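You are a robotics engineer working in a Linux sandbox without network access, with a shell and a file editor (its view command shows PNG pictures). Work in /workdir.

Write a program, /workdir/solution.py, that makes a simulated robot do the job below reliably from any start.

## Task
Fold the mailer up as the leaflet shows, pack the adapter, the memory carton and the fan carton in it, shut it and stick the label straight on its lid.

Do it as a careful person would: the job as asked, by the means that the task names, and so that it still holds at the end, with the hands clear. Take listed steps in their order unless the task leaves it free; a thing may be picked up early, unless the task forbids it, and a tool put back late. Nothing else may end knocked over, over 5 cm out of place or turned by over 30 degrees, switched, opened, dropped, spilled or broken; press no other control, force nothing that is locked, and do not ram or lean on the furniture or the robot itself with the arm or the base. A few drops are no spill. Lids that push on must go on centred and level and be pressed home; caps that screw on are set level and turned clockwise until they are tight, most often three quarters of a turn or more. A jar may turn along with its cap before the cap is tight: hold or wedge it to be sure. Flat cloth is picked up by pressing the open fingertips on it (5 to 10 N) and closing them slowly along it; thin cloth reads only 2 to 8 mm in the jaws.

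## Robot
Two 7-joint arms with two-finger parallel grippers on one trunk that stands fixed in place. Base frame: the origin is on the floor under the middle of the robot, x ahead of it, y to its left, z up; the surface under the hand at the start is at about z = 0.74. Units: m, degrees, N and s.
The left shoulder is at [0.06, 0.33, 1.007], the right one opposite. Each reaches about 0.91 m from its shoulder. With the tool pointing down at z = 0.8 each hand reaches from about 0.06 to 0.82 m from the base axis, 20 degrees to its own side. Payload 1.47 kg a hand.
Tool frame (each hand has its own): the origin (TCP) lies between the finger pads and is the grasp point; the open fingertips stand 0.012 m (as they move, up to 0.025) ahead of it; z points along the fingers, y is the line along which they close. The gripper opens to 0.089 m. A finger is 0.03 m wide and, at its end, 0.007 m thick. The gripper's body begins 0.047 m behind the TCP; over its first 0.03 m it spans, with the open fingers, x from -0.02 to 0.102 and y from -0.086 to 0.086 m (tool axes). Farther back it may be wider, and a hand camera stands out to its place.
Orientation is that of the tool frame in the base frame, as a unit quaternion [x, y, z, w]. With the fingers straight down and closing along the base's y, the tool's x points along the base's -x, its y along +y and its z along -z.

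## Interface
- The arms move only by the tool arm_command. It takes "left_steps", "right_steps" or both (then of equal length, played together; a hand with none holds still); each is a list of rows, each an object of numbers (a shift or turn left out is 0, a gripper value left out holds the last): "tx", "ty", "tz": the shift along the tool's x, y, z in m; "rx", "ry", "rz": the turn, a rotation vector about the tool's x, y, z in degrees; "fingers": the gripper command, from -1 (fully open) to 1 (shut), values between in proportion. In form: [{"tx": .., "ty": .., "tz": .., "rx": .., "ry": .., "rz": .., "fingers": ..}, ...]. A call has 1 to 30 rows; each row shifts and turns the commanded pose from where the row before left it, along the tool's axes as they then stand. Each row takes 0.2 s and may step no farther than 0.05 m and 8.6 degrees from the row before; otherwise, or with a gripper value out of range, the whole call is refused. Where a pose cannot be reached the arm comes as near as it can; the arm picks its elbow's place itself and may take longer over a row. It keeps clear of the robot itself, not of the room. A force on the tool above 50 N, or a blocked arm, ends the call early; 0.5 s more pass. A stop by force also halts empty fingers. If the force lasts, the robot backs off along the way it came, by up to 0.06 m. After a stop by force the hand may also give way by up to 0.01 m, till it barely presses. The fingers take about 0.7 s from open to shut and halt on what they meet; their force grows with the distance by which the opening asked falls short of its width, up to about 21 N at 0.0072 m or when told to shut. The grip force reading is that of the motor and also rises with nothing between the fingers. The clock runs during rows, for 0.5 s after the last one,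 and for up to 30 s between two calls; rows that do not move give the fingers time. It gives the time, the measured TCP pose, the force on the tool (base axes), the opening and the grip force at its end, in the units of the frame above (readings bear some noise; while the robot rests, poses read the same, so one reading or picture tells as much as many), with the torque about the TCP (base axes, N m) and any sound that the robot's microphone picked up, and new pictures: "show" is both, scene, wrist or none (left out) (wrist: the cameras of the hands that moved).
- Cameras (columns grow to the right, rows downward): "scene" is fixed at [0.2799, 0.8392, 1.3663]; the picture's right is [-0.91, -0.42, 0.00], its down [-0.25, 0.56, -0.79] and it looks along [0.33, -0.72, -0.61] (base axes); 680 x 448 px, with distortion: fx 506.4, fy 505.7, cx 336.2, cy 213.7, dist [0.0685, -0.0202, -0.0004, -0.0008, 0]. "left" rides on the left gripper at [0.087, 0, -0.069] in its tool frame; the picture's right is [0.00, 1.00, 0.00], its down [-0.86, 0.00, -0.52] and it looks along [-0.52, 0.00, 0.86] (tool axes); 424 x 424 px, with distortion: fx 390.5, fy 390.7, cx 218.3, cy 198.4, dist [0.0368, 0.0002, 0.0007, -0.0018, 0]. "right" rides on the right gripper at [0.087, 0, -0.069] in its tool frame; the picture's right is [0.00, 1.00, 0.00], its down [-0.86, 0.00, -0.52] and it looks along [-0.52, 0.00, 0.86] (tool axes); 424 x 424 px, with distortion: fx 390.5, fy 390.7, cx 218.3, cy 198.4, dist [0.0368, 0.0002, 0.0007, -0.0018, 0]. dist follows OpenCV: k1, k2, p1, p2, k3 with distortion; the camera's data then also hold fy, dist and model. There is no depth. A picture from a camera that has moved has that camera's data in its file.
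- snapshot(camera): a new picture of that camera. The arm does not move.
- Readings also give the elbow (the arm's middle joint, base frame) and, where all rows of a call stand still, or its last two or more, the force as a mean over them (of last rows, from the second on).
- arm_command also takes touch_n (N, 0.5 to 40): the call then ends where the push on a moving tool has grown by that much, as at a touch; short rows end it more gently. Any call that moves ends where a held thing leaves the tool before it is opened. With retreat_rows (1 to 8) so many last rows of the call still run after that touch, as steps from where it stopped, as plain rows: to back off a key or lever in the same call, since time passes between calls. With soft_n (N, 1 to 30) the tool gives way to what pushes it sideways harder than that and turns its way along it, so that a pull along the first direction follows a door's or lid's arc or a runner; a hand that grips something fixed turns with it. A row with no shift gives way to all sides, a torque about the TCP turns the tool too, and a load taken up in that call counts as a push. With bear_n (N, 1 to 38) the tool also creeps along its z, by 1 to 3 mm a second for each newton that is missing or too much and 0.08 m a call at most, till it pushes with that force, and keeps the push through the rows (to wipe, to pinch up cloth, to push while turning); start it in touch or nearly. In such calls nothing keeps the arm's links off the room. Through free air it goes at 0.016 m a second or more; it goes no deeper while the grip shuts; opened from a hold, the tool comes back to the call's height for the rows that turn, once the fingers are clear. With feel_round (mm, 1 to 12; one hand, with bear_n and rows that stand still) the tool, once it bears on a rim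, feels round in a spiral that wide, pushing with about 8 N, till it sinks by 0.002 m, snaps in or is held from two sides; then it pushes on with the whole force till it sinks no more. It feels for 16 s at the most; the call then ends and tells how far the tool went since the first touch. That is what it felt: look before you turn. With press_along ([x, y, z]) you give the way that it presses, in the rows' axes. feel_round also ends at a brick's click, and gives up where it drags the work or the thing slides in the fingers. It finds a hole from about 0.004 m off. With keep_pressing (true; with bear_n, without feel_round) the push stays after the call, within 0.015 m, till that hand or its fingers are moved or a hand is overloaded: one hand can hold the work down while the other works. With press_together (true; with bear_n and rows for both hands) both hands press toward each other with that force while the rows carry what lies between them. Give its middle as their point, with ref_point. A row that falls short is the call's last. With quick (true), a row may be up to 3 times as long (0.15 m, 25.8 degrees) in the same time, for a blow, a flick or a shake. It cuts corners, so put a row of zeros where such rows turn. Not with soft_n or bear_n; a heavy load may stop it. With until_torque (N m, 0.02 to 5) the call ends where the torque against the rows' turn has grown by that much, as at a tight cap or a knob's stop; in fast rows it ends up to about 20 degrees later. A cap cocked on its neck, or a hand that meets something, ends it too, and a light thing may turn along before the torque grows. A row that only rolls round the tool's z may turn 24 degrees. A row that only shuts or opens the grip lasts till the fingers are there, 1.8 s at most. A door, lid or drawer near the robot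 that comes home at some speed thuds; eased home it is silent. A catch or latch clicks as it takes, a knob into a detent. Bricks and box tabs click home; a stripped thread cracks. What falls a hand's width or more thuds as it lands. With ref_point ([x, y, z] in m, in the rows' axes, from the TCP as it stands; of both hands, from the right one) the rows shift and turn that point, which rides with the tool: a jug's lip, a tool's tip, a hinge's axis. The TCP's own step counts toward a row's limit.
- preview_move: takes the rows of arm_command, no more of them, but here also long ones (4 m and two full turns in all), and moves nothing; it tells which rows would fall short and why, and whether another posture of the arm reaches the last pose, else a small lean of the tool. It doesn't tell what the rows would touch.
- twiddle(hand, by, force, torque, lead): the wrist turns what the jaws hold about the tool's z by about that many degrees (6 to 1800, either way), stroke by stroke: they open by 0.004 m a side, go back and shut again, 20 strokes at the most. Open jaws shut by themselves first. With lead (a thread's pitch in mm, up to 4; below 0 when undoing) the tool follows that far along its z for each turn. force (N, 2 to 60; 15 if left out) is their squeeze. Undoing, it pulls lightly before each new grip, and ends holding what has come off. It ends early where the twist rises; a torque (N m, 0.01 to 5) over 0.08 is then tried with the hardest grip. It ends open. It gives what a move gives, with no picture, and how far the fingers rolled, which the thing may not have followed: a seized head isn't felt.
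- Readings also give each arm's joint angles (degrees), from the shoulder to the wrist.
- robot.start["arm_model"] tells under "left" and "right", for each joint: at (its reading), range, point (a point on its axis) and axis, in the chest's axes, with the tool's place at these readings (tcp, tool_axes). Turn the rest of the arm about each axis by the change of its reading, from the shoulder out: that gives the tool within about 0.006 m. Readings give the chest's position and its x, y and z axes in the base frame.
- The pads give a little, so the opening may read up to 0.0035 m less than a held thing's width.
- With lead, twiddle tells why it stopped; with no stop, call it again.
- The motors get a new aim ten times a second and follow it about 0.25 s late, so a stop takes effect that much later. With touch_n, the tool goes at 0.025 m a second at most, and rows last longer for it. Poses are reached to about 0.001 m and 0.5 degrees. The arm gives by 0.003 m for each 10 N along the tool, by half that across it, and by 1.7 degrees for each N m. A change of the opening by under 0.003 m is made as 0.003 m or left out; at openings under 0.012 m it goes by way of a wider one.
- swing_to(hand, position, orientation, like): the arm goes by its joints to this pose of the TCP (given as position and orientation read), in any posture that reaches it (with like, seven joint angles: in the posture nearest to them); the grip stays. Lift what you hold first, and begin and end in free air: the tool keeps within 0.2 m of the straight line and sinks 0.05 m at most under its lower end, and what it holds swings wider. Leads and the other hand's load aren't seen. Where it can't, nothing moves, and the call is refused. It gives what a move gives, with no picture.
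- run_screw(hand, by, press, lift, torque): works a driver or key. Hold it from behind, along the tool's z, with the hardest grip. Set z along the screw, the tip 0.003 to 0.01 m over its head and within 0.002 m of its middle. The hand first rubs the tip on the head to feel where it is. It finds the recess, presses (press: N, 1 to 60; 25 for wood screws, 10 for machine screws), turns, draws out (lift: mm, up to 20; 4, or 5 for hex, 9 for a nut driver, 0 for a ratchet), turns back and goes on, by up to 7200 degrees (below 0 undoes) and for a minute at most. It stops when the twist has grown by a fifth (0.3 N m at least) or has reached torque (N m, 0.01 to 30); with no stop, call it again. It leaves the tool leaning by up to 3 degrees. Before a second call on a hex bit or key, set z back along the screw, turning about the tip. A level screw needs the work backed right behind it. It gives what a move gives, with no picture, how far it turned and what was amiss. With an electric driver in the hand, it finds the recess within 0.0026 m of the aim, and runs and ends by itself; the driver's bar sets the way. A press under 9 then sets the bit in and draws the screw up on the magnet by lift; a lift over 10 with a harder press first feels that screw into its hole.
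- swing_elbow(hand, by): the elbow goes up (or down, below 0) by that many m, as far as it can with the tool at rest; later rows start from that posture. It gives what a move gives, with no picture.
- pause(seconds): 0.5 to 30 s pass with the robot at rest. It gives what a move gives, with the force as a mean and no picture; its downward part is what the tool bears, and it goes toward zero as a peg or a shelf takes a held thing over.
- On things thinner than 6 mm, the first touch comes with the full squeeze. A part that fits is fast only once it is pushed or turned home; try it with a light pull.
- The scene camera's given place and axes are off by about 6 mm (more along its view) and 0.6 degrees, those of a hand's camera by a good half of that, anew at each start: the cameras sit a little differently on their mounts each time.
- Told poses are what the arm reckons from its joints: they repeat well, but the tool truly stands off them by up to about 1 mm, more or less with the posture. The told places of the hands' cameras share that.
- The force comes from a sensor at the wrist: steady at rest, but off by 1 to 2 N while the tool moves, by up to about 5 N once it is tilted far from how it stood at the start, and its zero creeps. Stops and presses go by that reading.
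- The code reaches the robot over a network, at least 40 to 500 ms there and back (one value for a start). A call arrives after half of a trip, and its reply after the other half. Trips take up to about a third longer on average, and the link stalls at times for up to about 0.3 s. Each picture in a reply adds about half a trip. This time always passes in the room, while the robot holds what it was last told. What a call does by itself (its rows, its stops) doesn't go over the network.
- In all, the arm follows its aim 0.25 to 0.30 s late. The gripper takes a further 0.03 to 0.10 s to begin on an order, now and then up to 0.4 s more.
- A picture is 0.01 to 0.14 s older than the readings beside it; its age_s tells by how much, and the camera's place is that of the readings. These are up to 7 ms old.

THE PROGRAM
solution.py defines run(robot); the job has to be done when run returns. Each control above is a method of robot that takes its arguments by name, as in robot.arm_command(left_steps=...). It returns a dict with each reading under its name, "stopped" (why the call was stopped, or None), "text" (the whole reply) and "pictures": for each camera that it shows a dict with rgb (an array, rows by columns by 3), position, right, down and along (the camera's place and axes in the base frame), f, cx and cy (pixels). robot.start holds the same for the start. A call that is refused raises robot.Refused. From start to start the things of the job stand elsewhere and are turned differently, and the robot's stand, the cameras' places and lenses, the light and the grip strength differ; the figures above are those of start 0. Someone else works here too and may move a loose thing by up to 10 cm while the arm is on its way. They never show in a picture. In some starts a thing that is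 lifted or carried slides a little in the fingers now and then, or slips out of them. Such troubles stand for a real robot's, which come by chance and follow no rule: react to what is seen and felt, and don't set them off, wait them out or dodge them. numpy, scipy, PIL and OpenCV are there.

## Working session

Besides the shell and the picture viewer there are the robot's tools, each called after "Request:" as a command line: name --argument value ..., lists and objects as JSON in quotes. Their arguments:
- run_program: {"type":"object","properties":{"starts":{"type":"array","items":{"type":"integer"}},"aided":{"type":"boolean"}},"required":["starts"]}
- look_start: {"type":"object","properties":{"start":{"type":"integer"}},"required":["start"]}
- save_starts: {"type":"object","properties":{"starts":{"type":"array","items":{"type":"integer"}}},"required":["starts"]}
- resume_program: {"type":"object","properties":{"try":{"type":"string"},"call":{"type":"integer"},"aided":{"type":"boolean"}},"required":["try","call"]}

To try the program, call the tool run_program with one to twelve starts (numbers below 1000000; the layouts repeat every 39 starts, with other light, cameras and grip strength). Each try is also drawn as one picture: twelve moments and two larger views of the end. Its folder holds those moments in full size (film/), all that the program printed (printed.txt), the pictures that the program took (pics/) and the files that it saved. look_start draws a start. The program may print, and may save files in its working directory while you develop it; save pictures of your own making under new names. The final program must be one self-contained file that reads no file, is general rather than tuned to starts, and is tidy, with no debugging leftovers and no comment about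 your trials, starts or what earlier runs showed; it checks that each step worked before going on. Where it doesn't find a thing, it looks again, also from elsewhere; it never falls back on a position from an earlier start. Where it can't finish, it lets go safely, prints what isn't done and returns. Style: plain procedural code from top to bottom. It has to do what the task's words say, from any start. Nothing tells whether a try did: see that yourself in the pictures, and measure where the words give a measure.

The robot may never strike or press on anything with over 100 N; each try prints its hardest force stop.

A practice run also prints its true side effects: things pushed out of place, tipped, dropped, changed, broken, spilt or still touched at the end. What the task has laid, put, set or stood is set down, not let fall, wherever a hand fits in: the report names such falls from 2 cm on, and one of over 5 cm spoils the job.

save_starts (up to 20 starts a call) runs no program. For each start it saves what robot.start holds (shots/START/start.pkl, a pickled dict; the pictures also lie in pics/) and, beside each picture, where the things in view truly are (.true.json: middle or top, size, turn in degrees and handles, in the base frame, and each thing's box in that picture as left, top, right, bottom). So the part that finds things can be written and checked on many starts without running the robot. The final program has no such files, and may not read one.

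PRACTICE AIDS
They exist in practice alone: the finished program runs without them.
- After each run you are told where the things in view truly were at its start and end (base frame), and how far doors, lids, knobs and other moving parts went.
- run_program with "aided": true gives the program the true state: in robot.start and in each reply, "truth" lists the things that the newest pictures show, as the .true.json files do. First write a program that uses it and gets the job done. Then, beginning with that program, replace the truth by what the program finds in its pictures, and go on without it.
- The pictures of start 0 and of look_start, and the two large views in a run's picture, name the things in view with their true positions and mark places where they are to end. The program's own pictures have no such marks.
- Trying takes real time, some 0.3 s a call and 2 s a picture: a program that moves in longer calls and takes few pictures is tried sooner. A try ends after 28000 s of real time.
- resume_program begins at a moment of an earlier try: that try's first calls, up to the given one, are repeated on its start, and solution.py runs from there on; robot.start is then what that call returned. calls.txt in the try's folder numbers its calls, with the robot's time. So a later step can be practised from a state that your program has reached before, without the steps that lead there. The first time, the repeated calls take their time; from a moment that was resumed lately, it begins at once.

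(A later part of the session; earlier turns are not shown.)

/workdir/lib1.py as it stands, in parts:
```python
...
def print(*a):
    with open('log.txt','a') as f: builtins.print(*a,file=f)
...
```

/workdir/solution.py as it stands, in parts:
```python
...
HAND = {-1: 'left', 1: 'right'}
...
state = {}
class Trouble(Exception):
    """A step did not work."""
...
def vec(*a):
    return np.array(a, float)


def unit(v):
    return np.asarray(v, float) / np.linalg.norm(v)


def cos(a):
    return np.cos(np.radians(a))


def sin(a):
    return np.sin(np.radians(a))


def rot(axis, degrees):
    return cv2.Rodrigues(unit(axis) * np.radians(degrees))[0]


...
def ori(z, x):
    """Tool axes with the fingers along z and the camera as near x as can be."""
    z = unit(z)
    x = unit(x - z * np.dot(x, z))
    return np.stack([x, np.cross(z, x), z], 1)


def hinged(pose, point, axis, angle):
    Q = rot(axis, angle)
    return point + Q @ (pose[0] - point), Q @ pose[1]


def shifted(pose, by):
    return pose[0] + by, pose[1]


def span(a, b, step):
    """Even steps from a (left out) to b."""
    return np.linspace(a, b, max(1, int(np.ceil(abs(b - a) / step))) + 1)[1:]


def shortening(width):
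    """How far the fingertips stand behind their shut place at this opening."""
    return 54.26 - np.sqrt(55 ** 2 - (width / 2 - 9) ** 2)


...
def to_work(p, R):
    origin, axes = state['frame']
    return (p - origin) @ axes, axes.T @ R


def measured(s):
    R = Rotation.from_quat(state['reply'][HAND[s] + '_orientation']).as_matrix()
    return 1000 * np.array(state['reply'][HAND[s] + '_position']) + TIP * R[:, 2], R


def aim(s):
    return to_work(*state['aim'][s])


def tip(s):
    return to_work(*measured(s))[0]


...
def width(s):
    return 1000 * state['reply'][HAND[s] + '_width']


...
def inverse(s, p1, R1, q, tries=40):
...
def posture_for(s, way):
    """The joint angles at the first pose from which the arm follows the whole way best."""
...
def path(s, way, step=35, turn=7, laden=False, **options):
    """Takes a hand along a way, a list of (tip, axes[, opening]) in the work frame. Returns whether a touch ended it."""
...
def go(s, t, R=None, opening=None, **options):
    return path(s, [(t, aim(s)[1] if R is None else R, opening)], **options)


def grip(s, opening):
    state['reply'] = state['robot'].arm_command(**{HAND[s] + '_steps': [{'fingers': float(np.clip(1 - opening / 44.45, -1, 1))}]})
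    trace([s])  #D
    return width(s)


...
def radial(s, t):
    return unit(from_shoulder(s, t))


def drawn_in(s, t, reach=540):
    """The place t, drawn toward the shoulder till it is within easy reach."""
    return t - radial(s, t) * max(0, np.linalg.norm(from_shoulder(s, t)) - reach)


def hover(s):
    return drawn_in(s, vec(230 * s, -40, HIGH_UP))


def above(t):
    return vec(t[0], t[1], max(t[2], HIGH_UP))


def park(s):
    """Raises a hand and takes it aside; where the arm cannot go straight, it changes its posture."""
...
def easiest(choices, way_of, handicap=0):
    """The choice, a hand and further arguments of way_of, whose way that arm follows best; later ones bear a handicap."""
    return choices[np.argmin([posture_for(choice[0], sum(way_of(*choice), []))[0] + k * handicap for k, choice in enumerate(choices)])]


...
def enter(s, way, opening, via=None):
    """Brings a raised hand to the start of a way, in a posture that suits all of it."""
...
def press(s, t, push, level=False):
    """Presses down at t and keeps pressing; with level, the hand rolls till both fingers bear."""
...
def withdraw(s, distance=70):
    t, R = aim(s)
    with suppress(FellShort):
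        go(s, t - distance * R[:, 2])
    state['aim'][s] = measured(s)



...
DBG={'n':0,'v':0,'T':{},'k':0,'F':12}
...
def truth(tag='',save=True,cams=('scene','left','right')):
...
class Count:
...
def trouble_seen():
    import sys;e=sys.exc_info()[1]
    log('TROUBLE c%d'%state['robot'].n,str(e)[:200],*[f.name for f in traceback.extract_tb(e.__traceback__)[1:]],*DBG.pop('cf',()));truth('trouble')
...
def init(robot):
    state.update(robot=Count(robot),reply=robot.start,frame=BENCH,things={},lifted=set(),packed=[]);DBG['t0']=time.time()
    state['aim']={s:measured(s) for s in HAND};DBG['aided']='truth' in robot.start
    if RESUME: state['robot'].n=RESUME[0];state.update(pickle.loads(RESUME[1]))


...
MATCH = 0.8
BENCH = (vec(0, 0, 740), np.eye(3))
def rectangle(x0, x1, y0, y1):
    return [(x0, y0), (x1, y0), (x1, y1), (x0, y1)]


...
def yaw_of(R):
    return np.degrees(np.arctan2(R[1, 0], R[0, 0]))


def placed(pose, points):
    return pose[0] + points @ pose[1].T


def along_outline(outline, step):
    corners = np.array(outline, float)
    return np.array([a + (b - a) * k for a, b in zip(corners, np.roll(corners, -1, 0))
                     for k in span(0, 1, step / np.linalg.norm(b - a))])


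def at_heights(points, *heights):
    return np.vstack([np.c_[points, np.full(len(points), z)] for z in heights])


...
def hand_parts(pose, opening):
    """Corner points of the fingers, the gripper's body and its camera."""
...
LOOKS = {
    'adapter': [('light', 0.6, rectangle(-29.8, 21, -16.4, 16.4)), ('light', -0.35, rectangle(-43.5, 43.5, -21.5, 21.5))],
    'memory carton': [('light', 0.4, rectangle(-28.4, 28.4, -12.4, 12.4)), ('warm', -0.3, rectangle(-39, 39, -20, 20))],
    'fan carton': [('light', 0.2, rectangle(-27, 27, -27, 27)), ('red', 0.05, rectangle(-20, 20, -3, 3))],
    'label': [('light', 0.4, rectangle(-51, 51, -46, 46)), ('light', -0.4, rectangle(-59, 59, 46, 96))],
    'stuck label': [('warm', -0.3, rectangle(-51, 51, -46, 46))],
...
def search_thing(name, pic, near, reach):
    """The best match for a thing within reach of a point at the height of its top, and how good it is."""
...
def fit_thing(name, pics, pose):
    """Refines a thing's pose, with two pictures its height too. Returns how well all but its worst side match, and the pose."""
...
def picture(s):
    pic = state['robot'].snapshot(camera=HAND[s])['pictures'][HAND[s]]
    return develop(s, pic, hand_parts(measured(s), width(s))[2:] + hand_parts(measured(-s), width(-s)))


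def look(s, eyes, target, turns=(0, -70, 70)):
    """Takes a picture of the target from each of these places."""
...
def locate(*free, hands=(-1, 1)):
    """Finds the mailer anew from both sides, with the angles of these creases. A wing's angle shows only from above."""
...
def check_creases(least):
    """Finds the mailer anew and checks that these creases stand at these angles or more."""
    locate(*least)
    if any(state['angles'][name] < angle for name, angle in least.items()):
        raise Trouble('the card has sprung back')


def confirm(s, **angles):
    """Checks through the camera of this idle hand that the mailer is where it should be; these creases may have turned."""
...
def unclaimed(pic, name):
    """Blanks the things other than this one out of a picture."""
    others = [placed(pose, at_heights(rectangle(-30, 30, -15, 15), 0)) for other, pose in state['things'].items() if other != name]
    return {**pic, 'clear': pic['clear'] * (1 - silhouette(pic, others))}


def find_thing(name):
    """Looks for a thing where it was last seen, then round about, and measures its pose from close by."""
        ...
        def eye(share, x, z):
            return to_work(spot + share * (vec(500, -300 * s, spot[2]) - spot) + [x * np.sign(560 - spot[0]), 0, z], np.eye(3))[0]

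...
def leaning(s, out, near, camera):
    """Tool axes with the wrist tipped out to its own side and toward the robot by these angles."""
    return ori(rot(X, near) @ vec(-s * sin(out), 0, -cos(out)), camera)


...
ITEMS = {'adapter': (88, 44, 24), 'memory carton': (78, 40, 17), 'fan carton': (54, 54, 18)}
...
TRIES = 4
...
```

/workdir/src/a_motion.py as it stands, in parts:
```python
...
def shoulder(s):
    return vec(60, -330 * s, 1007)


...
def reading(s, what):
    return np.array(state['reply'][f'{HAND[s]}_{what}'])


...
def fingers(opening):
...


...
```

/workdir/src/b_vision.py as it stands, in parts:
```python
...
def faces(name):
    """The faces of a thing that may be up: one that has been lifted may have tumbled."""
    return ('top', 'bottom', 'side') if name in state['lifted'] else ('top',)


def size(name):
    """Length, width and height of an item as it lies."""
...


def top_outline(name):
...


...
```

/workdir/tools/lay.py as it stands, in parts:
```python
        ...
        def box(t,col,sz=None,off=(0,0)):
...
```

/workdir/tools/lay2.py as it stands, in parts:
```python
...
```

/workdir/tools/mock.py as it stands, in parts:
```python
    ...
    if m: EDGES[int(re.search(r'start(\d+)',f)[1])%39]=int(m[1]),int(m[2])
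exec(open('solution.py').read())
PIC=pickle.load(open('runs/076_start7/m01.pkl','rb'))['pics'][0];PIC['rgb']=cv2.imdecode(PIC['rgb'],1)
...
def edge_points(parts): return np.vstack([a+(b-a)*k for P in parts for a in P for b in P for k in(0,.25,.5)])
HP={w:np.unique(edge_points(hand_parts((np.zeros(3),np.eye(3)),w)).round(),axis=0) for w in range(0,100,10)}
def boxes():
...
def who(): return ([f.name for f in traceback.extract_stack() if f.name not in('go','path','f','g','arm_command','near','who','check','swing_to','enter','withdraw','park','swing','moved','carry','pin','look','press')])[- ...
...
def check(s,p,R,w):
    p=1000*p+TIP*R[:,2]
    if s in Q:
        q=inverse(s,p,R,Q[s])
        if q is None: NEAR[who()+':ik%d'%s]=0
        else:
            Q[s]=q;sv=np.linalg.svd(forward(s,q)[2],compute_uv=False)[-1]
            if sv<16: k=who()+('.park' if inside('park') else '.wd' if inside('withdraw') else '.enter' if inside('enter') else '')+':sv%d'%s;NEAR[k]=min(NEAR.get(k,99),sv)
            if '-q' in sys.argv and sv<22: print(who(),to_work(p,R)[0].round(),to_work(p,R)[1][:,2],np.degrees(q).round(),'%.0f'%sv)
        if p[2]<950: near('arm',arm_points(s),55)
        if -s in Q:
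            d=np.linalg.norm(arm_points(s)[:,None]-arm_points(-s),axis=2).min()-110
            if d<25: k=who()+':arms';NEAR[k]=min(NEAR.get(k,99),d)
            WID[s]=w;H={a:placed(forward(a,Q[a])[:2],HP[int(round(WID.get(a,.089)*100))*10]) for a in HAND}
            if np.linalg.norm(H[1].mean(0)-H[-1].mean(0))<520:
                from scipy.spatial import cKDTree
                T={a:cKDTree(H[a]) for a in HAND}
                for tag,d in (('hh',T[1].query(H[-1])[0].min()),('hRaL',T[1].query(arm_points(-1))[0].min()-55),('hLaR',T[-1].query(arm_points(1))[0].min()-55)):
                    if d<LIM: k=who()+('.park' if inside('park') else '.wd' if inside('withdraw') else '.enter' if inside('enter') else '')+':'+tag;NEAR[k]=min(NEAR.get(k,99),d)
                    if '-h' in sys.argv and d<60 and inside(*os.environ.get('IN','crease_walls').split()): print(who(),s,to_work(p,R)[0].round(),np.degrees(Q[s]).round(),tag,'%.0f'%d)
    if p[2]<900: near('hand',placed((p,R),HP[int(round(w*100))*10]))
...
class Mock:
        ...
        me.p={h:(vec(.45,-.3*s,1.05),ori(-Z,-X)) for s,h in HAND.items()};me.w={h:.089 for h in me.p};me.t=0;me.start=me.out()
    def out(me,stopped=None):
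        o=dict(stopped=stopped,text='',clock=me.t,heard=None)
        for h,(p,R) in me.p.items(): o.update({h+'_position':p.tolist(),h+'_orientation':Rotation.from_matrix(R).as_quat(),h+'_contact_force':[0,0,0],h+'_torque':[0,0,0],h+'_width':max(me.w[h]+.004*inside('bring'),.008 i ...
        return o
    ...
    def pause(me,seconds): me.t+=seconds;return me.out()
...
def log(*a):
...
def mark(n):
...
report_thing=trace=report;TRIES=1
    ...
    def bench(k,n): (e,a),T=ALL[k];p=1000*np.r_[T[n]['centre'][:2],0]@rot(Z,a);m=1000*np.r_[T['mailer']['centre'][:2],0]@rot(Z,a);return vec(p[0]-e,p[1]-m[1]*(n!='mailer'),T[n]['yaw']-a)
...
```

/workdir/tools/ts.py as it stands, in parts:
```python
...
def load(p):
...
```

```bash
cd /workdir && ./ed <<'E'
@b_z
    state['mount'] = {s: np.zeros(6) for s in HAND}
=>
    state['frame'], state['mount'] = BENCH, {s: np.zeros(6) for s in HAND}
E
cat > src/c_fold.py <<'E'


# ---------------------------------------------------------------- Holding and moving the mailer

FRONT, BACK, LID = vec(0, -59, 1.5), vec(0, 59, 1.5), vec(0, 59, 64.3)  # points on the creases of these panels
FEEDER, TRAY = rectangle(-59, 59, -46, 96), rectangle(-56, 56, -48, 48)  # round the label and round each item

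# The room that card and hands need at each stage, as boxes: left, right, front, back and height above the bench.
ROOM_FLAT = [(-235, 235, -60, 60, 0), (-150, 150, -120, 230, 0), (-80, 80, 0, 295, 0)]
ROOM_SWEEP = [(0, 200, 180, 280, 50)]
ROOM_SIDE = {
    LEFT: [(-235, 230, -60, 60, 0), (-165, 150, -90, 125, 0), (0, 240, -75, 100, 35), (-140, 140, 0, 210, 60)],
    RIGHT: [(-110, 245, -60, 60, 0), (0, 285, -110, 155, 35), (0, 200, 0, 195, 50), (0, 385, -100, 15, 45)],
}
ROOM_BOX = [(-130, 150, -100, 90, 0)]


def fore(angle):
    """Direction of a panel that is hinged at its back and raised by this angle."""
    return vec(0, -cos(angle), sin(angle))


def aft(angle):
    """Direction of a panel that is hinged at its front and raised by this angle."""
    return vec(0, cos(angle), sin(angle))


def ahead(angle):
    """Direction of a panel that has tipped forward from upright by this angle."""
    return fore(90 - angle)


def crowding(poses, room):
    """For each pose of the mailer, a cost that grows as the tray or the feeder comes into this room round it."""
    rims = np.vstack([placed(pose, at_heights(along_outline(FEEDER if name == 'label' else TRAY, 25), 0))
                      for name, pose in state['things'].items() if name not in state['packed']])
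    room, costs = np.array(room), []
    low_enough = room[:, 4] < rims[:, 2:] - BENCH[0][2]
    for origin, axes in poses:
        points = ((rims - origin) @ axes)[:, None, :2]
        overlap = np.minimum(points - room[:, [0, 2]], room[:, [1, 3]] - points).min(2)[low_enough].max()
        costs.append(max(0, (overlap + 20) / 5) ** 2)
    return costs


def choose_station(best, room, depths=range(90, 200, 10)):
    """A pose for the mailer left of the feeder, near the best place and with this room, so deep in from the edge."""
    edge = state['edge']
    feeder = (state['things']['label'][0] - edge[0]) @ edge[1][:, 0]
    poses = [(placed(edge, vec(feeder - gap, depth + abs(turn) * (depth > 85), 0)), edge[1] @ rot(Z, turn))
             for gap in range(70, 600, 10) for depth in depths for turn in range(-21, 22, 3)]
    off = (np.array([(*origin[:2], yaw_of(axes)) for origin, axes in poses]) - (*best, -90)) / (50, 130, 7)
    return poses[np.argmin(crowding(poses, room) + (off ** 2).sum(1))]


def pin(s, t, R, opening, push):
    """Holds the mailer down at t with the fingertips."""
    t = t + R[:, 2] * shortening(opening)
    enter(s, [(t - 70 * R[:, 2], R), (t, R)], opening)
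    confirm(-s)
    press(s, t, push, level=opening > 50)


def pinch(s):
    if not 1.5 < grip(s, 0) < 6:
        raise Trouble('the fingers missed the card')


def front_ways(s, height, first):
    def at(angle):
        return 43 * s * X + FRONT + height * fore(angle), ori(-fore(angle) - 0.55 * s * X, s * X)

    t, R = at(first)
    return [(hover(s), R)], [(t - 70 * R[:, 2], R), (t, R)], [at(a) for a in span(first, 90, 4)]


def hold_front(s, height):
    """Pinches the front wall this far from its crease and stands it upright."""
    choices = [(s, height, min(90, state['angles']['front'] + more)) for more in (4, 9, 14)]
    _, down, up = front_ways(*easiest(choices, front_ways, 1.5))
    enter(s, down + up, 44)
    confirm(-s)
    path(s, down)
    pinch(s)
    path(s, up)


def carry(s, goal):
    """Slides the mailer, which this hand holds, to a new place; the other hand keeps its distance."""
    (t, R), idle = aim(s), aim(-s)
    go(s, t + 2 * Z)
    state['frame'] = goal
    if s * aim(-s)[0][0] > s * idle[0][0]:
        go(-s, *idle)
    path(s, [(t + 2 * Z, R), (t, R)], step=12, turn=3)
    go(-s, *idle)


def let_go(s, opening=30):
    grip(s, opening)
    withdraw(s)
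    park(s)


# ---------------------------------------------------------------- The front and back walls

def drag_blank():
    """Slides the flat blank under two fingertips till its front wall overhangs the bench's edge."""
    goal = choose_station((430, 0), ROOM_FLAT, range(55, 74, 6))
    for _ in range(6):
        locate()
        t, R = to_work(*goal)
        if abs(t[0]) < 15 and -14 < t[1] < 6 and abs(yaw_of(R)) < 5:
            return
        s = RIGHT if state['frame'][0][1] < 0 else LEFT
        pin(s, vec(0, 20, 3), ori(-Z, Y), 86, 10)
        if s * t[0] < -40:
            go(-s, aim(-s)[0] + t[0] * X, step=45)
        held, turn = aim(s), 1.1 * yaw_of(R) + np.clip(yaw_of(R), -2, 2)
        halfway = t / 2 + np.clip(6 * abs(turn) - np.linalg.norm(t), 0, 50) * Y  # it turns only while it slides
        moves = [(halfway, rot(Z, turn / 2)), (t + 8 * unit(t - halfway), rot(Z, turn))]
        path(s, [(placed(move, held[0]), move[1] @ held[1]) for move in moves], step=10, turn=2.5, bear_n=10)
        state['aim'][s], state['frame'] = measured(s), goal
        withdraw(s)
        park(s)
    raise Trouble('the blank does not slide to the edge')


def crease_ways(s, lean, goal):
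    """Ways to lift the front wall from below, tip the base over, fold the front wall and slide to the goal."""
    side = 45 * s * X

    def tool(angle):
        return ori(-fore(angle) + lean * s * X, -s * X)

    def under(angle):
        edge = side + BACK + 180.5 * fore(angle)
        return edge - fore(55) * (12 + angle / 3 + shortening(50)) + 25 * fore(145), tool(55)

    def pinched(base, wall):
        return side + BACK + 118 * fore(base) + 30 * fore(wall), tool(wall)

    lift = [shifted(under(-0.5), by) for by in ([0, -20, 120], [0, -20, 0], 0)]
    lift += [under(a) for a in span(0, 46, 3)] + [pinched(55, 55)]
    over = [pinched(a, a) for a in span(55, 95, 5)]
    fold = [pinched(a, max(a, 70)) for a in span(95, 0, 5)]
    fold += [pinched(0, a) for a in np.r_[span(70, 130, 5), span(130, 69, 7)]]
    t, R = to_work(placed(goal, fold[-1][0]), goal[1] @ fold[-1][1])
    return lift, over, fold, [(t, R), (t - 70 * R[:, 2], R)]


def crease_walls():
    """Lifts the base by the overhanging front wall to crease the back wall, then folds the front wall."""
    if state['angles'].get('front', 0) > 45:
        return
    drag_blank()
    goal = choose_station((490, 0), ROOM_SIDE[LEFT], range(90, 150, 10))
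    s, lean, _ = easiest([(s, lean, goal) for lean in (0, 0.25) for s in HAND], crease_ways, 0.3)
    lift, over, fold, inward = crease_ways(s, lean, goal)
    pin(-s, vec(-20 * s, 90, 8), ori(vec(0.75 * s, -0.27, -1), Y), 0, 25)
    enter(s, lift + over + fold + inward, 50)
    path(s, lift, step=20)
    pinch(s)
    path(s, over)
    withdraw(-s, 220)
    park(-s)
    path(s, fold)
    carry(s, goal)
    let_go(s, 40)
    state['angles'].update(front=66, back=36)
    check_creases({'front': 45, 'back': 20})


def pressing_back(s, angle, far=54):
    """The pose that presses on the outside of the back wall or the lid, this far from the base."""
    near = np.interp(far, [54, 180], [0, 20]) - np.interp(angle, [125, 150], [0, 22])
    R = leaning(s, np.interp(far, [54, 180], [12, 45]), near, Y)
    return 30 * s * X + BACK + far * aft(angle) + 1.5 * aft(angle - 90) + 16 * R[:, 0], R


def overbend_ways(s):
    """Ways to sweep the lid up from below and to slide down it to the back wall."""
    def lifting(angle):
        return 60 * s * X + BACK + 206 * aft(angle), leaning(s, 50, 35, aft(35))

    first = state['angles']['back'] - 18
    sweep = [shifted(lifting(first), by) for by in ([90 * s, 0, 130], [50 * s, 0, 25], 0)]
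    sweep += [lifting(a) for a in span(first, 116, 4)]
    return sweep, [pressing_back(s, 124, far) for far in span(190, 54, 10)]


def overbend_back():
    """Sweeps the lid forward from behind, then presses the back wall well over, so that it stays upright."""
    cramped = {LEFT: 0, RIGHT: crowding([state['frame']], ROOM_SWEEP)[0]}
    s = min(HAND, key=lambda s: posture_for(s, sum(overbend_ways(s), []))[0] + cramped[s])
    sweep, slide = overbend_ways(s)
    pin(-s, vec(-205 * s, 0, 3), ori(-Z, -s * X), 70, 16)
    enter(s, sweep + slide + [pressing_back(s, 170)], 0)
    path(s, sweep)
    path(s, slide)
    for deep in (166, 171, 175):
        path(s, [pressing_back(s, a) for a in (135, 150, deep)], step=6)
        pause(2)
    path(s, [pressing_back(s, a) for a in (150, 135, 120)] + [(vec(60 * s, 85, 75), leaning(s, 40, 0, Y))], step=12)
    go(s, vec(220 * s, 100, 200))
    park(s)
    withdraw(-s)
    park(-s)
    state['angles'].update({'front': 60, 'back': 88, ('back ear', LEFT): -34, ('back ear', RIGHT): -34})
    check_creases({'front': 35, 'back': 88, ('back ear', LEFT): -70, ('back ear', RIGHT): -70})


# ---------------------------------------------------------------- The side walls

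def ear_ways(s, end):
    """Ways to turn an ear in till it is nearly flat to its wall and to let it spring back; end is 1 at the back."""
    def at(angle):
        out = np.interp(angle, [60, 160], [30, 15]) if end > 0 else 20
        near = np.interp(angle, [5, 45, 70], [0, 20, 30]) if end > 0 else 0
        R = leaning(s, out, near, s * X)
        along, n = vec(s * cos(angle), -end * sin(angle), 0), vec(s * sin(angle), end * cos(angle), 0)
        return vec(90 * s, 60 * end, 21) + np.interp(angle, [0, 60], [41, 36]) * along + standoff(n, R) * n, R

    outside = shifted(at(0), [-8 * s, 57, 0] if end > 0 else -14 * Y)
    sweep = [shifted(outside, [30 * s, 0, 170]), outside, at(0)] + [at(a) for a in span(0, 160, 6)]
    return sweep, [at(a) for a in span(160, 70, 10)] + [shifted(at(70), [20 * s, -20 * (end > 0), 110])]


def fold_ears(s):
    """Turns both ears of a side in. On the first side it then pushes the back wall upright again by its lid."""
    places = ((180, 0, 130), (180, 135, 130), (120, 135, 125), (120, 90, 125)) if s == LEFT else ()
    behind = [(vec(s * x, y, z), leaning(s, 25, 10, s * X)) for x, y, z in places]
    enter(s, sum(ear_ways(s, 1) + ear_ways(s, -1), []) + behind, 0)
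    for end, ear in ((1, ('back ear', s)), (-1, ('front ear', s))):
        if state['angles'].get(ear, 0) < 75:
            sweep, back = ear_ways(s, end)
            path(s, sweep[:2])
            if path(s, sweep[2:], touch_n=20):
                raise Trouble('an ear has caught on the fingers')
            pause(3)
            path(s, back[:-1])
            path(s, back[-1:])
            state['angles'][ear] = 90
    if behind:
        path(s, behind)
        go(s, vec(120 * s, 76, 125), step=3)
        go(s, vec(120 * s, 100, 125), step=8)
        go(s, vec(180 * s, 100, 200))
    park(s)


def roll_ways(s, first):
    """Ways to get under a side wall that stands at this angle, to raise it and to roll its inner wall over."""
    def turned(angle):
        return vec(s * cos(angle), 0, sin(angle))

    def raising(angle):
        R, n = leaning(s, np.interp(angle, [50, 90], [48, 35]), 22, Y), turned(max(angle, 40) - 90)
        return vec(93.2 * s, -20, 1.5) + 137 * turned(angle) - 24 * turned(max(angle, 40)) + standoff(n, R) * n, R

    def rolling(angle):
        R, n = leaning(s, np.interp(angle, [0, 60], [35, 0]), 22, Y), turned(angle)
        crease = vec(93.2 * s, -20, 64.6) + 6.8 * turned(90 + angle / 2)
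        point = crease + np.interp(angle, [85, 155], [41, 55]) * turned(90 + angle)
        if angle <= 50:
            return point + standoff(n, R) * n, R, 0
        # From here on one finger leads the inner wall round while the other backs the outer wall.
        leading = point + (1.5 + 16 * abs(n @ R[:, 0]) + 3.25 * abs(n[0])) * n
        opening = (91.5 + np.interp(angle, [90, 130], [14, 0]) - s * leading[0]) * min(1, (angle - 50) / 30)
        return above(leading, 19) + (opening / 2 + 3.25) * s * X + shortening(opening) * R[:, 2], R, opening

    start, R = raising(first)
    beside = vec(243 * s, *start[1:])
    under = [(beside + 130 * Z, R), (beside + 9 * Z, R), (start + 20 * s * X, R), (start, R)]
    return under, [raising(a) for a in span(first, 90, 4)], [rolling(a) for a in span(0, 180, 5)]


def roll_side(s):
    """Raises a side wall, rolls the inner wall over the ears and squeezes its tabs home.

    The other hand holds the mailer, and tips it over its far end so that the fingers get under the wall.
    """
    far_end, first = (227, 31) if s == LEFT else (95, 21)
    held = aim(-s)
    under, up, over = roll_ways(s, first)
    enter(s, under + up + over, 0)
    go(s, *under[1])
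    go(-s, *hinged(held, -far_end * s * X, Y, -13 * s), turn=3)
    path(s, under[2:], step=15)
    go(-s, *held, turn=3)
    if np.linalg.norm(tip(-s) - held[0]) > 4:
        raise Trouble('the side wall has caught on the fingers')
    path(s, up)
    path(s, over, step=5)
    for _ in range(5):
        if 4 < grip(s, 0) < 11:
            DBG.setdefault('cf', []).append('w%.1f' % width(s))  #D
            break
        grip(s, 22)
    else:
        raise Trouble('the tabs do not go into their slots')
    grip(s, 30)
    go(s, vec(88 * s, -20, 88))
    grip(s, 0)
    go(s, vec(88 * s, -20, 60), touch_n=14)
    park(s)


def fold_side(s):
    """Folds the ears of one side in and locks the side wall over them, while the other hand holds the front wall."""
    hold_front(-s, 33)
    if state['angles'].get(('outer', s), 0) < 78:
        carry(-s, choose_station((490, -50 * s), ROOM_SIDE[s]))
        confirm(s, front=90, back=92)
        fold_ears(s)
        roll_side(s)
        state['angles'].update({name: 90 for name in ('front', 'back', ('outer', s), ('top', s), ('inner', s))}, lid=0)
    if s == RIGHT:
        carry(-s, choose_station((500, 20), ROOM_BOX))
    let_go(-s)
    check_creases({('outer', s): 78, ('top', s): 45, 'lid': -20})
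E
./ed <<'E'
@a_
def to_base(t, R):
=>
def standoff(n, R):
    """How far from the middle of a panel with normal n the shut fingertips stand when they touch it."""
    a, b, c = n @ R
    return 1.5 + 16 * abs(a) + max(6.5 * abs(b), 12.5 * abs(b) + 10 * c)


def to_base(t, R):
E
cat > src/d_pack.py <<'E'


# ---------------------------------------------------------------- Packing, with the left hand

FLOOR = 3       # the height of the box's floor
FARTHEST = 735  # how far from the shoulder an item can be picked up


def distance_out(pose):
    return np.linalg.norm((pose[0] - shoulder(LEFT))[:2])


def spin(t, camera):
    """How far a camera direction is turned from the arm's own; the wrist cannot pass 180 degrees."""
    r = radial(LEFT, t)
    return np.degrees(np.arctan2(np.cross(r, camera)[2], r @ camera))


def upright(t, turn):
    """The hand pointing down at t with this spin, tipped outward only as far as the arm's length demands."""
    r = radial(LEFT, t)
    tipped = np.interp(distance_out(to_base(t, np.eye(3))), [695, FARTHEST], [0, 7])
    return t, rot(np.cross(r, Z), tipped) @ ori(-Z, rot(Z, turn) @ r)


def corners(name):
    return placed(to_work(*state['things'][name]), at_heights(top_outline(name), 0))


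def rake(name, pose):
    """Hooks two fingertips behind an item that lies too far out and draws it toward the robot."""
    centre, axes = to_work(*pose)
    out = max(np.r_[axes.T[:2], -axes.T[:2]], key=lambda axis: axis @ radial(LEFT, centre))
    R = ori(unit(radial(LEFT, centre) + out) * sin(47) - Z * cos(47), Z)
    deeper = np.interp(distance_out(pose), [825, 845], [5, 0])
    t = centre + (abs(out @ axes) @ size(name) / 2 + 18 + deeper) * out + (3 - deeper) * Z
    pull = -(distance_out(pose) - 685) * out
    enter(LEFT, [(t - 8 * out + 25 * Z, R), (t, R), (t + pull, R)], 34, above(drawn_in(LEFT, t, 680)))
    path(LEFT, [(t + 10 * Z, R), (t, R)], touch_n=4)
    go(LEFT, aim(LEFT)[0] + pull, step=5)
    go(LEFT, aim(LEFT)[0] + 10 * out + 200 * Z)


def within_reach(name):
    """Finds an item on the bench; where the hand could not take it, draws it nearer or moves the box away from it."""
    for _ in range(4):
        pose = find_thing(name)
        if distance_out(pose) > FARTHEST:
            rake(name, pose)
        elif (abs(to_work(*pose)[0][:2]) < (175, 135)).all():
            hold_front(RIGHT, 43)
            carry(RIGHT, choose_station(state['frame'][0][:2], ROOM_BOX))
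            let_go(RIGHT)
            locate()
        else:
            return pose
    raise Trouble(f'the {name} is out of reach')


def in_box(name):
    """The pose of an item's top, or None if the item is not in the box."""
    pics = look(LEFT, [vec(-70, -25, 410), vec(30, -25, 410)], vec(0, -20, 0))
    for face in faces(name):
        state['face'][name] = face
        tops = [state['frame'][0] + (FLOOR + size(name)[2] + raised) * Z for raised in (0, 20)]
        guesses = [search_thing(name, unclaimed(pics[1], name), top, 70)[1] for top in tops]
        score, pose = max((fit_thing(name, pics, guess) for guess in guesses), key=lambda fit: fit[0])
        report_thing(name, score, pose, pics[1], 1)  #D
        if score > MATCH and (abs(to_work(*pose)[0]) < (70, 45, 60)).all():
            state['things'][name] = pose
            return pose
    return None


def bring_ways(t, camera, inside):
    """Ways down to an item at t, from there to above the box, and down into it."""
    level, first, last = ori(-Z, -Y), spin(t, camera), spin(inside, -Y)
    last = np.clip(last + 360 * np.sign(first) * (abs(last) > 165), -140, 140)
    across = [upright(above(t, 60), first)]
    if (abs(t[:2]) >= (85, 58)).any():
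        aside, front = vec(min(t[0], -250), t[1], 60), vec(-230, -20, 60)
        across += [upright(aside, (2 * first + last) / 3), upright((aside + front) / 2, (first + 2 * last) / 3),
                   upright(front, last), upright(front + [20, 0, 38], last), (vec(inside[0], -10, 98), level)]
    across.append((vec(inside[0], 0, min(86, across[-1][0][2])), level))
    return [upright(t + z * Z, first) for z in (100, 28, 0)], across, [(inside, level)]


def grip_place(name, x, y, top):
    """Where the fingertips go on an item; near the box's side walls they reach less deep."""
    _, wide, high = size(name)
    lowest = (22 - 0.55 * max(0, 66 - abs(x) - wide / 2)) * (abs(x) < 85)
    return vec(x, y, max(top - max(12, high - 16), lowest) - shortening(wide))


def bring(name, pose, set_at):
    """Picks an item up and sets it down in the box."""
    long, wide, high = size(name)
    centre, axes = to_work(*pose)
    t, inside = grip_place(name, *centre), grip_place(name, set_at, 0, FLOOR + high)

    def cost(ways):
        toward_the_lid = ways[0][0][1][1, 0] * (abs(t[0]) < 190)
        return posture_for(LEFT, sum(ways, []))[0] + 50 * toward_the_lid

    turns = range(0, 360, 90 if long == wide and centre[2] < 22 else 180)
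    down, across, into = min((bring_ways(t, rot(Z, turn) @ axes[:, 0], inside) for turn in turns), key=cost)
    enter(LEFT, down + across + into, wide + 18, above(drawn_in(LEFT, t)))
    confirm(RIGHT)
    score, now = fit_thing(name, [picture(LEFT)], pose)
    if score < 0.93: log('pre %.2f' % score, now[0] - pose[0])  #D
    if score < MATCH or np.linalg.norm(now[0] - pose[0]) > 5:
        raise Trouble(f'the {name} has moved')
    go(LEFT, *down[1])
    if go(LEFT, *down[2], touch_n=8) or abs(grip(LEFT, wide - 4) - wide) > 2.5:
        raise Trouble(f'the fingers did not get round the {name}')
    state['lifted'].add(name)
    path(LEFT, across, laden=True)
    go(LEFT, inside, touch_n=5, laden=True)
    if tip(LEFT)[2] > inside[2] + 2: log('set', tip(-1), inside, '%.1f' % width(-1), state['reply']['left_grasp_force'])  #D
    grip(LEFT, wide + 6)
    go(LEFT, above(inside, max(55, high + 20)), step=15)


def slide_left(name, start, end):
    """Pushes an item along the box's floor with the shut fingers."""
    half, (t, R) = size(name)[1] / 2, aim(LEFT)
    behind = start + half + 16
    grip(LEFT, 0)
    path(LEFT, [(vec(behind, 0, z), R) for z in (t[2], np.interp(behind, [45, 62], [9, 15]))], step=15)
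    path(LEFT, [(vec(end + half + x, 0, z), R) for x, z in ((12.5, 9), (20, 12))], step=5)


def packing_order():
    """The adapter goes in first, unless it lies out of reach behind the others."""
    return list(reversed(ITEMS) if distance_out(state['things']['adapter']) > FARTHEST else ITEMS)


def pack(name):
    """Packs an item to the right of those that are in."""
    edge = max([-72] + [corners(other)[:, 0].max() for other in state['packed']])
    last = len(state['packed']) == len(ITEMS) - 1
    pose = in_box(name) if name in state['lifted'] else None
    hemmed_in = pose and (abs(corners(name)[:, 0]).max() > 62 or abs(to_work(*pose)[1][0, 0]) > 0.4)
    if not hemmed_in:
        pose = pose or within_reach(name)
        half = size(name)[1] / 2
        set_at = min(edge + half + (0.5 if last else np.interp(edge, [-28, -15], [22, 12])), 79 - half)
        bring(name, pose, set_at)
        if not last and set_at + half < 52:
            slide_left(name, set_at, edge + half)
        t, R = aim(LEFT)
        path(LEFT, [(above(t, 80), R), (vec(0, -25, 130), R)])
        go(LEFT, *upright(vec(-120, -60, 260), np.clip(spin(np.zeros(3), -Y), -120, 120)), step=45)
        locate()
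        if not in_box(name):
            raise Trouble(f'the {name} is not in the box')
        if corners(name)[:, 1].min() < -53:
            raise Trouble(f'the {name} lies in the way of the flap')
    state['packed'].append(name)
E
cat > src/e_lid.py <<'E'


# ---------------------------------------------------------------- The lid

def bend_flap(s, first):
    """Pinches the end of the tuck flap, which stands at this angle, and rolls it well over."""
    crease = LID + [64 * s, 0, 114.7]
    way = [(crease + 42 * ahead(a), ori(-s * X, -ahead(a))) for a in np.r_[first, span(first, 130, 6)]]
    enter(s, [shifted(way[0], 70 * s * X)] + way, 50)
    go(s, *way[0])
    pinch(s)
    path(s, way)
    pause(3)
    path(s, way[:-11:-1])
    grip(s, 24)
    go(s, aim(s)[0] + 100 * s * X)
    park(s)


def bend_wing(s):
    """Pushes a wing round with one finger and squeezes it toward the lid, which the other finger backs."""
    R = leaning(s, 70, 0, Z)

    def at(angle):
        along, n = vec(s * cos(angle), -sin(angle), 0), vec(s * sin(angle), cos(angle), 0)
        pad = vec(82 * s, 59, 126) + 36 * along + (1.5 + 16 * abs(n @ R[:, 0])) * n
        pad += np.interp(angle, [0, 45, 90], [12.5, 7, 0]) * Y
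        opening = max(0, np.interp(angle, [60, 100], [66, 60.5]) - pad[1])
        return pad + opening / 2 * Y + shortening(opening) * R[:, 2], R, opening

    behind = shifted(at(0), 25 * Y)
    way = [shifted(behind, [70 * s, 0, 50]), behind, at(0)] + [at(a) for a in span(0, 166, 5)]
    enter(s, way, 0)
    path(s, way)
    pause(3)
    path(s, [at(a) for a in span(166, 75, 10)])
    go(s, aim(s)[0] + [70 * s, 0, 30])
    park(s)


def bend_lid(s):
    """Bends a wing of the upright lid inward, and the tuck flap if that is still straight."""
    hold_front(-s, 43)
    if state['angles'].get('flap', 0) < 55:
        bend_flap(s, state['angles'].get('flap', 0))
        state['angles']['flap'] = 74
    bend_wing(s)
    state['angles']['wing', s] = 92
    let_go(-s)
    check_creases({'lid': -20, 'flap': 55, ('wing', s): 75})


def shut_ways(s, camera):
    """Ways to tip the lid forward, to tuck its flap in and to press it down, with the camera outward (1) or inward."""
    leg = 26  # how far from the flap's crease the fingers bear

    def at(lid, tilt, opening):
        R = ori(ahead(180 + tilt), camera * s * X)
        rear = (25 - 5 * camera) * s * X + LID + (114.7 - leg) * ahead(lid) + 1.5 * ahead(lid - 90)
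        return rear + opening / 2 * ahead(90 + tilt) + shortening(opening) * R[:, 2], R, opening

    def pinching(lid, flap):
        return at(lid, lid + flap / 2 - 90, 2 * leg * cos(flap / 2) + 3 * sin(flap / 2) - 1)

    tipping = [shifted(at(0, 0, 88), [0, 12, z]) for z in (90, 10)] + [at(a, 0, 88) for a in span(0, 50, 4)]
    tipping += [at(50, 0, 68)] + [pinching(50, a) for a in span(80, 118, 4)]
    tucking = [pinching(a, np.interp(a, [66, 76], [118, 108])) for a in span(50, 76, 3)]
    pressing = [at(77, 33, 44), at(80, 15, 50)] + [at(a, 0, 56) for a in span(80, 89, 3)]
    return tipping, tucking, pressing


def shut_lid():
    """Straddles the lid's front fold, pinches the flap in behind the front wall and presses the lid home."""
    s, camera = easiest([(s, camera) for s in HAND for camera in (1, -1)], shut_ways)
    tipping, tucking, pressing = shut_ways(s, camera)
    pin(-s, vec(-94 * s, -39, 67), leaning(-s, 22, 0, -s * X), 14, 18)
    enter(s, tipping + tucking + pressing, 88)
    path(s, tipping)
    withdraw(-s, 90)
    park(-s)
    path(s, tucking)
    path(s, pressing, touch_n=20)
    go(s, aim(s)[0] - 10 * Z, touch_n=12)
    pause(2)
    go(s, aim(s)[0] + 50 * Z, step=10)
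    park(s)
    state['angles'].update(lid=90, flap=90)
    check_creases({'lid': 76})
E
cat > src/f_label.py <<'E'


# ---------------------------------------------------------------- The label, with the right hand

LABEL_AT = vec(20, 0, 66)   # where the leaflet shows it


def corner_hold(corner, slant, camera):
    """The pose, from the middle of the flat label, of fingers that hold one of its front corners."""
    t = vec(corner * (38 - slant / 10), -31 - 14 * abs(sin(slant)), 0)
    return t, ori(rot(Z, corner * slant) @ Y, camera * X)


def peel_ways(label, hold):
    """Ways to the hold, to peel the label off from that side and to lift it."""
    def at(angle):
        return hinged(hold, -15 * Y, X, -angle)

    side = np.sign(hold[0][0])
    peeled = hinged(at(3), 17 * side * X, Y, -12 * side)
    ways = ([shifted(at(20), by) for by in ([0, -30, 110], [0, -30, 3], [0, 0, -2])],
            [at(20), at(12), at(3)] + [shifted(peeled, z * Z) for z in (0, 5, 10)],
            [shifted(at(25), 120 * Z)])
    return [[(placed(label, t), label[1] @ R) for t, R in way] for way in ways]


def lay_ways(hold):
    """Ways to set the label's far edge on the lid and lower the rest, and to draw away."""
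    R = rot(X, -25) @ hold[1]
    way = [(LABEL_AT + hinged(hold, 45 * Y, X, -a)[0], R) for a in span(60, 9, 4)]
    return [shifted(way[0], 60 * Z)] + way, [shifted(way[-1], by - 40 * R[:, 2]) for by in (5 * Z, vec(110, 0, 150))]


def choose_hold(label):
    """The hold with which the arm peels and lays the label most easily and keeps clear of the box."""
    def cost(choice):
        hold, outward = corner_hold(*choice), choice[0] * choice[1]
        down, peel, lift = peel_ways(label, hold)
        arm = placed(peel[2], np.array([(55, 0, -110)] + [(0, 0, -z) for z in range(60, 340, 20)]))
        gap = np.linalg.norm(np.maximum(0, abs(arm[:, :2]) - [96, 61]), axis=1).min()
        return (posture_for(RIGHT, down + peel + lift + sum(lay_ways(hold), []))[0]
                + max(outward / 20, -outward / 8) + max(0, (80 - gap) / 8) ** 2)

    choices = [(corner, slant, camera) for corner in (1, -1) for slant in (0, -25, 25, 50) for camera in (1, -1)]
    return corner_hold(*min(choices, key=cost))


def peel_label():
    """Takes the label off its feeder. Returns the hold."""
    label = to_work(*find_thing('label'))
    hold = choose_hold(label)
    down, peel, lift = peel_ways(label, hold)
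    enter(RIGHT, down + peel + lift + sum(lay_ways(hold), []), 24, down[0][0] + 60 * Z)
    path(RIGHT, down, step=20)
    grip(RIGHT, 0)
    path(RIGHT, peel[:2], step=3, turn=4)
    for pose in peel[2:]:  # the glue lets go slowly
        go(RIGHT, *pose, step=3, turn=4)
        pause(1)
    log('peeled', tip(1) - aim(1)[0], '%.1f' % width(1))  #D
    if np.linalg.norm(tip(RIGHT) - aim(RIGHT)[0]) > 3 or width(RIGHT) < EMPTY:
        raise Trouble('the label does not come off its feeder')
    path(RIGHT, lift, laden=True)
    return hold


def dab(s, x, y):
    """Presses on one spot of the label."""
    go(s, LABEL_AT + [x, y, 12], step=15)
    if not go(s, LABEL_AT + [x, y, -14], touch_n=5):
        raise Trouble('the fingers felt no lid under the label')
    go(s, aim(s)[0] + 14 * Z)


def lay_label():
    """Lays the label on the lid; the left hand holds its far edge while the right one draws away from the glue."""
    if state['labelled']:
        return
    go(LEFT, vec(-330, 30, HIGH_UP), step=45)
    lay, away = lay_ways(peel_label())
    try:
        confirm(LEFT)
    except Trouble:
        locate(hands=[LEFT])
    go(RIGHT, *lay[0], step=20, laden=True)
    path(RIGHT, lay, step=8)
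    state['labelled'] = True
    t, R = LABEL_AT + 27 * Y, leaning(LEFT, 22, -8, Y)
    enter(LEFT, [(t - 70 * R[:, 2], R), (t, R)], 0, vec(-200, 60, HIGH_UP))
    dab(LEFT, -20, 30)
    dab(LEFT, 30, 30)
    press(LEFT, t, 11)
    go(RIGHT, aim(RIGHT)[0] + [0, 2, 5], opening=12)
    go(RIGHT, *away[0], step=2)
    withdraw(LEFT)
    park(LEFT)
    go(RIGHT, *away[1])


def smooth_label():
    """Presses the label down all over, and checks that it lies straight and that the lid is still shut."""
    R = leaning(RIGHT, 22, -8, Y)
    enter(RIGHT, [(LABEL_AT - 70 * R[:, 2], R), (LABEL_AT, R)], 0)
    for y in (30, 0, -30):
        for x in (-5, -25, -47, 15, 37):
            dab(RIGHT, x, y)
    park(RIGHT)
    check_creases({'lid': 76})
    pic, = look(RIGHT, [LABEL_AT + [0, -20, 300]], LABEL_AT)
    truth('end', 1, ('right',))  #D
    _, guess = search_thing('stuck label', pic, placed(state['frame'], LABEL_AT), 40)
    score, pose = fit_thing('stuck label', [pic], guess)
    report_thing('label', score, pose, pic, 1)  #D
    park(RIGHT)
    if score < MATCH or abs((yaw_of(to_work(*pose)[1]) + 90) % 180 - 90) > 5:
        raise Trouble('the label does not lie straight on the lid')
E
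cat > src/g_run.py <<'E'


# ---------------------------------------------------------------- The job

def begin(robot):
    state.update(
        robot=robot, reply=robot.start,
        frame=BENCH,                        # the work frame
        angles={},                          # how far each crease is folded
        edge=None,                          # the bench's near edge
        mount={}, grey={},                  # each hand camera's offset on its mount and its tint of the bench
        things={},                          # the pose of each thing's top, as last seen
        face=dict.fromkeys(LOOKS, 'top'),   # which face of it is up
        lifted=set(), packed=[], labelled=False)
    state['aim'] = {s: measured(s) for s in HAND}
    init(robot)  #D


def free_hands():
    """Sets down what is held, lets go and raises both hands."""
    for s in sorted(HAND, key=lambda s: -tip(s)[2]):
        state['aim'][s] = measured(s)
        if tip(s)[2] < 250:
            with suppress(Trouble, state['robot'].Refused):
                if reading(s, 'grasp_force') > 5 and 36 < width(s) < 58:
                    go(s, vec(*tip(s)[:2], 5), touch_n=5)
                if width(s) > EMPTY:
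                    grip(s, max(30, width(s) + 10))
                withdraw(s)
                park(s)


def attempt(step, *arguments):
    """Does a step. After trouble it frees the hands, looks for the mailer again and tries anew."""
    DBG['step'] = DBG.get('step', 0) + 1  #D
    if DBG['step'] <= state.get('step', 0): return  #D
    for tried in range(TRIES):
        try:
            if tried and step is not survey:
                locate('front', 'back')
            step(*arguments)
            state['step'] = DBG['step']; mark(step.__name__)  #D
            return
        except (Trouble, state['robot'].Refused):
            trouble_seen()  #D
            free_hands()
            if tried == TRIES - 1:
                raise


def run(robot):
    begin(robot)
    to_do = ['fold the mailer', *(f'pack the {name}' for name in ITEMS), 'shut the lid', 'stick the label on']
    try:
        attempt(survey)
        for name in (*ITEMS, 'label'):
            attempt(find_thing, name)

        attempt(crease_walls)
        attempt(overbend_back)
        attempt(fold_side, LEFT)
        attempt(fold_side, RIGHT)
        to_do.remove('fold the mailer')

        for name in packing_order():
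            attempt(pack, name)
            to_do.remove(f'pack the {name}')

        attempt(bend_lid, LEFT)
        attempt(bend_lid, RIGHT)
        attempt(shut_lid)
        to_do.remove('shut the lid')

        attempt(lay_label)
        attempt(smooth_label)
        print('The mailer is folded, packed, shut and labelled.')
    except (Trouble, robot.Refused) as trouble:
        log('GAVE UP')  #D
        print(f'Stopped: {trouble}. Not done: {"; ".join(to_do)}.')
E
./ed <<'E'
@a_
HIGH_UP = 300 
=>
EMPTY = 0.15    # shut fingers that read less than this hold nothing
HIGH_UP = 300 
@dbg
    state.update(robot=Count(robot),reply=robot.start,frame=BENCH,things={},lifted=set(),packed=[]);DBG['t0']=time.time()
=>
    state.update(robot=Count(robot));DBG['t0']=time.time();DBG['step']=0
@dbg
def trace(ways):
=>
def force(s): return reading(s,'contact_force')@state['frame'][1]
def trace(ways):
@dbg
log('c%d'%state['robot'].n,name,'%.2f'%score
=>
log('c%d'%state['robot'].n,name,*{state['face'][name]}-{'top'},'%.2f'%score
E
cat > final <<'E'
#!/usr/bin/env python3
# builds the final solution.py (no debug lines) and lints it
import glob,ast,re,sys,builtins
t=''.join(open(f).read().rstrip('\n')+'\n' for f in sorted(glob.glob('/workdir/src/[a-y]_*.py')))
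t=''.join(l for l in t.splitlines(True) if not l.rstrip().endswith('#D'))
open(sys.argv[1] if sys.argv[1:] else '/workdir/solution.py','w').write(t)
tree=ast.parse(t)
loads={n.id for n in ast.walk(tree) if isinstance(n,ast.Name) and isinstance(n.ctx,ast.Load)}
defs={n.id for n in ast.walk(tree) if isinstance(n,ast.Name) and not isinstance(n.ctx,ast.Load)}|{n.name for n in ast.walk(tree) if isinstance(n,(ast.FunctionDef,ast.ClassDef,ast.ExceptHandler)) and n.name}|{n.asname or n.name for n in ast.walk(tree) if isinstance(n,ast.alias)}|{n.arg for n in ast.walk(tree) if isinstance(n,ast.arg)}
print('unused',defs-loads,'undefined',loads-defs-set(dir(builtins)))
import symtable
def walk(tb,G):
    for s in tb.get_symbols():
        if tb.get_type()!='module' and s.is_global() and s.get_name() not in G and not hasattr(builtins,s.get_name()): print('undefined',tb.get_name(),s.get_name())
    for c in tb.get_children(): walk(c,G)
tb=symtable.symtable(t,'s','exec');ns={};exec(t,ns);walk(tb,ns)
print(len(t.splitlines()),'lines; long:',[i+1 for i,l in enumerate(t.splitlines()) if len(l)>120],'blank',re.findall(r'\n{4,}',t))
E
chmod +x final; ./final /tmp/final.py; ./mk r1.py
# compare command streams old/new
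python3 - <<'E'
s=open('/workdir/tools/mock.py').read()
s=s.replace("exec(open('solution.py').read())","exec(open(os.environ.get('SOL','solution.py')).read())\nCALLS=[]")
s=s.replace("HP={w:np.unique(edge_points(hand_parts((np.zeros(3),np.eye(3)),w))","""def hand_shape(opening):
    gap, end = opening / 2, -shortening(opening)
    parts = [at_heights(rectangle(-28, 28, -62, 62), -72, -200), at_heights(rectangle(-55, 105, -25, 25), -92, -146)]
    for side in (1, -1):
        parts.append(at_heights(rectangle(-17, 17, side * gap, side * (gap + 14)), end + 1, end - 41))
        parts.append(np.vstack([parts[-1][4:], at_heights(rectangle(-20, 20, side * gap, side * (gap + 50)), end - 61)]))
    return parts
HP={w:np.unique(edge_points(hand_shape(w))""")
s=s.replace("q=inverse(s,p,R,Q[s])","q=inverse(s,p,R,Q[s]) if 'SOL' in os.environ else inverse(s,(p,R),Q[s])")
s=s.replace("    def out(me,stopped=None):\n","    def out(me,stopped=None):\n        CALLS.append((who(),me.t,np.r_[[np.r_[1000*me.p[h][0],100*me.p[h][1].ravel(),1000*me.w[h]] for h in me.p]]))\n")
s+="\nif 'DUMP' in os.environ: pickle.dump(CALLS,open(os.environ['DUMP'],'wb'))\n"
open('/workdir/tools/mock.py','w').write(s)
E
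sed -i "s/open('tools\/mock.py').read().split(\"exec(open('solution.py')\")/open('tools\/mock.py').read().split(\"exec(open(os\")/" tools/lay2.py
(SOL=/tmp/old_solution.py DUMP=/tmp/o.pkl python3 tools/mock.py 3 6 16 20 | cut -c1-200 & DUMP=/tmp/n.pkl python3 tools/mock.py 3 6 16 20| cut -c1-200; wait); python3 - <<'E'
import pickle,numpy as np
a,b=(pickle.load(open(f'/tmp/{k}.pkl','rb')) for k in 'on');print(len(a),len(b));n=0
for i,(x,y) in enumerate(zip(a,b)):
    d=abs(x[2]-y[2]).max();dt=(x[1]-a[i-1][1])-(y[1]-b[i-1][1])
    if (d>.05 or abs(dt)>.01) and n<25: print(i,x[0],y[0],round(d,2),round(dt,2));n+=1
E
```

```text
unused {'run', '_'} undefined set()
1568 lines; long: [] blank []
The mailer is folded, packed, shut and labelled.
3 rake look_round-1:7.8 rake-1:10.3 rake
The mailer is folded, packed, shut and labelled.
6
The mailer is folded, packed, shut and labelled.
16 survey-1:7.2 survey-1:7.3 rake
The mailer is folded, packed, shut and labelled.
20 command:hand/feeder=10
The mailer is folded, packed, shut and labelled.
3 rake find_thing-1:7.8 rake-1:10.3 rake
The mailer is folded, packed, shut and labelled.
6
The mailer is folded, packed, shut and labelled.
16 survey-1:7.2 survey-1:7.3 rake
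The mailer is folded, packed, shut and labelled.
20 overbend_back:hand/feeder=10
2566 2566
551 out out 1.0 0.0
552 out out 1.0 0.0
553 out out 1.0 0.0
554 out out 1.0 0.0
1183 out out 1.0 0.0
1184 out out 1.0 0.0
1185 out out 1.0 0.0
1186 out out 1.0 0.0
1826 out out 1.0 0.0
1827 out out 1.0 0.0
1828 out out 1.0 0.0
1829 out out 1.0 0.0
2456 out out 1.0 0.0
2457 out out 1.0 0.0
2458 out out 1.0 0.0
2459 out out 1.0 0.0
```

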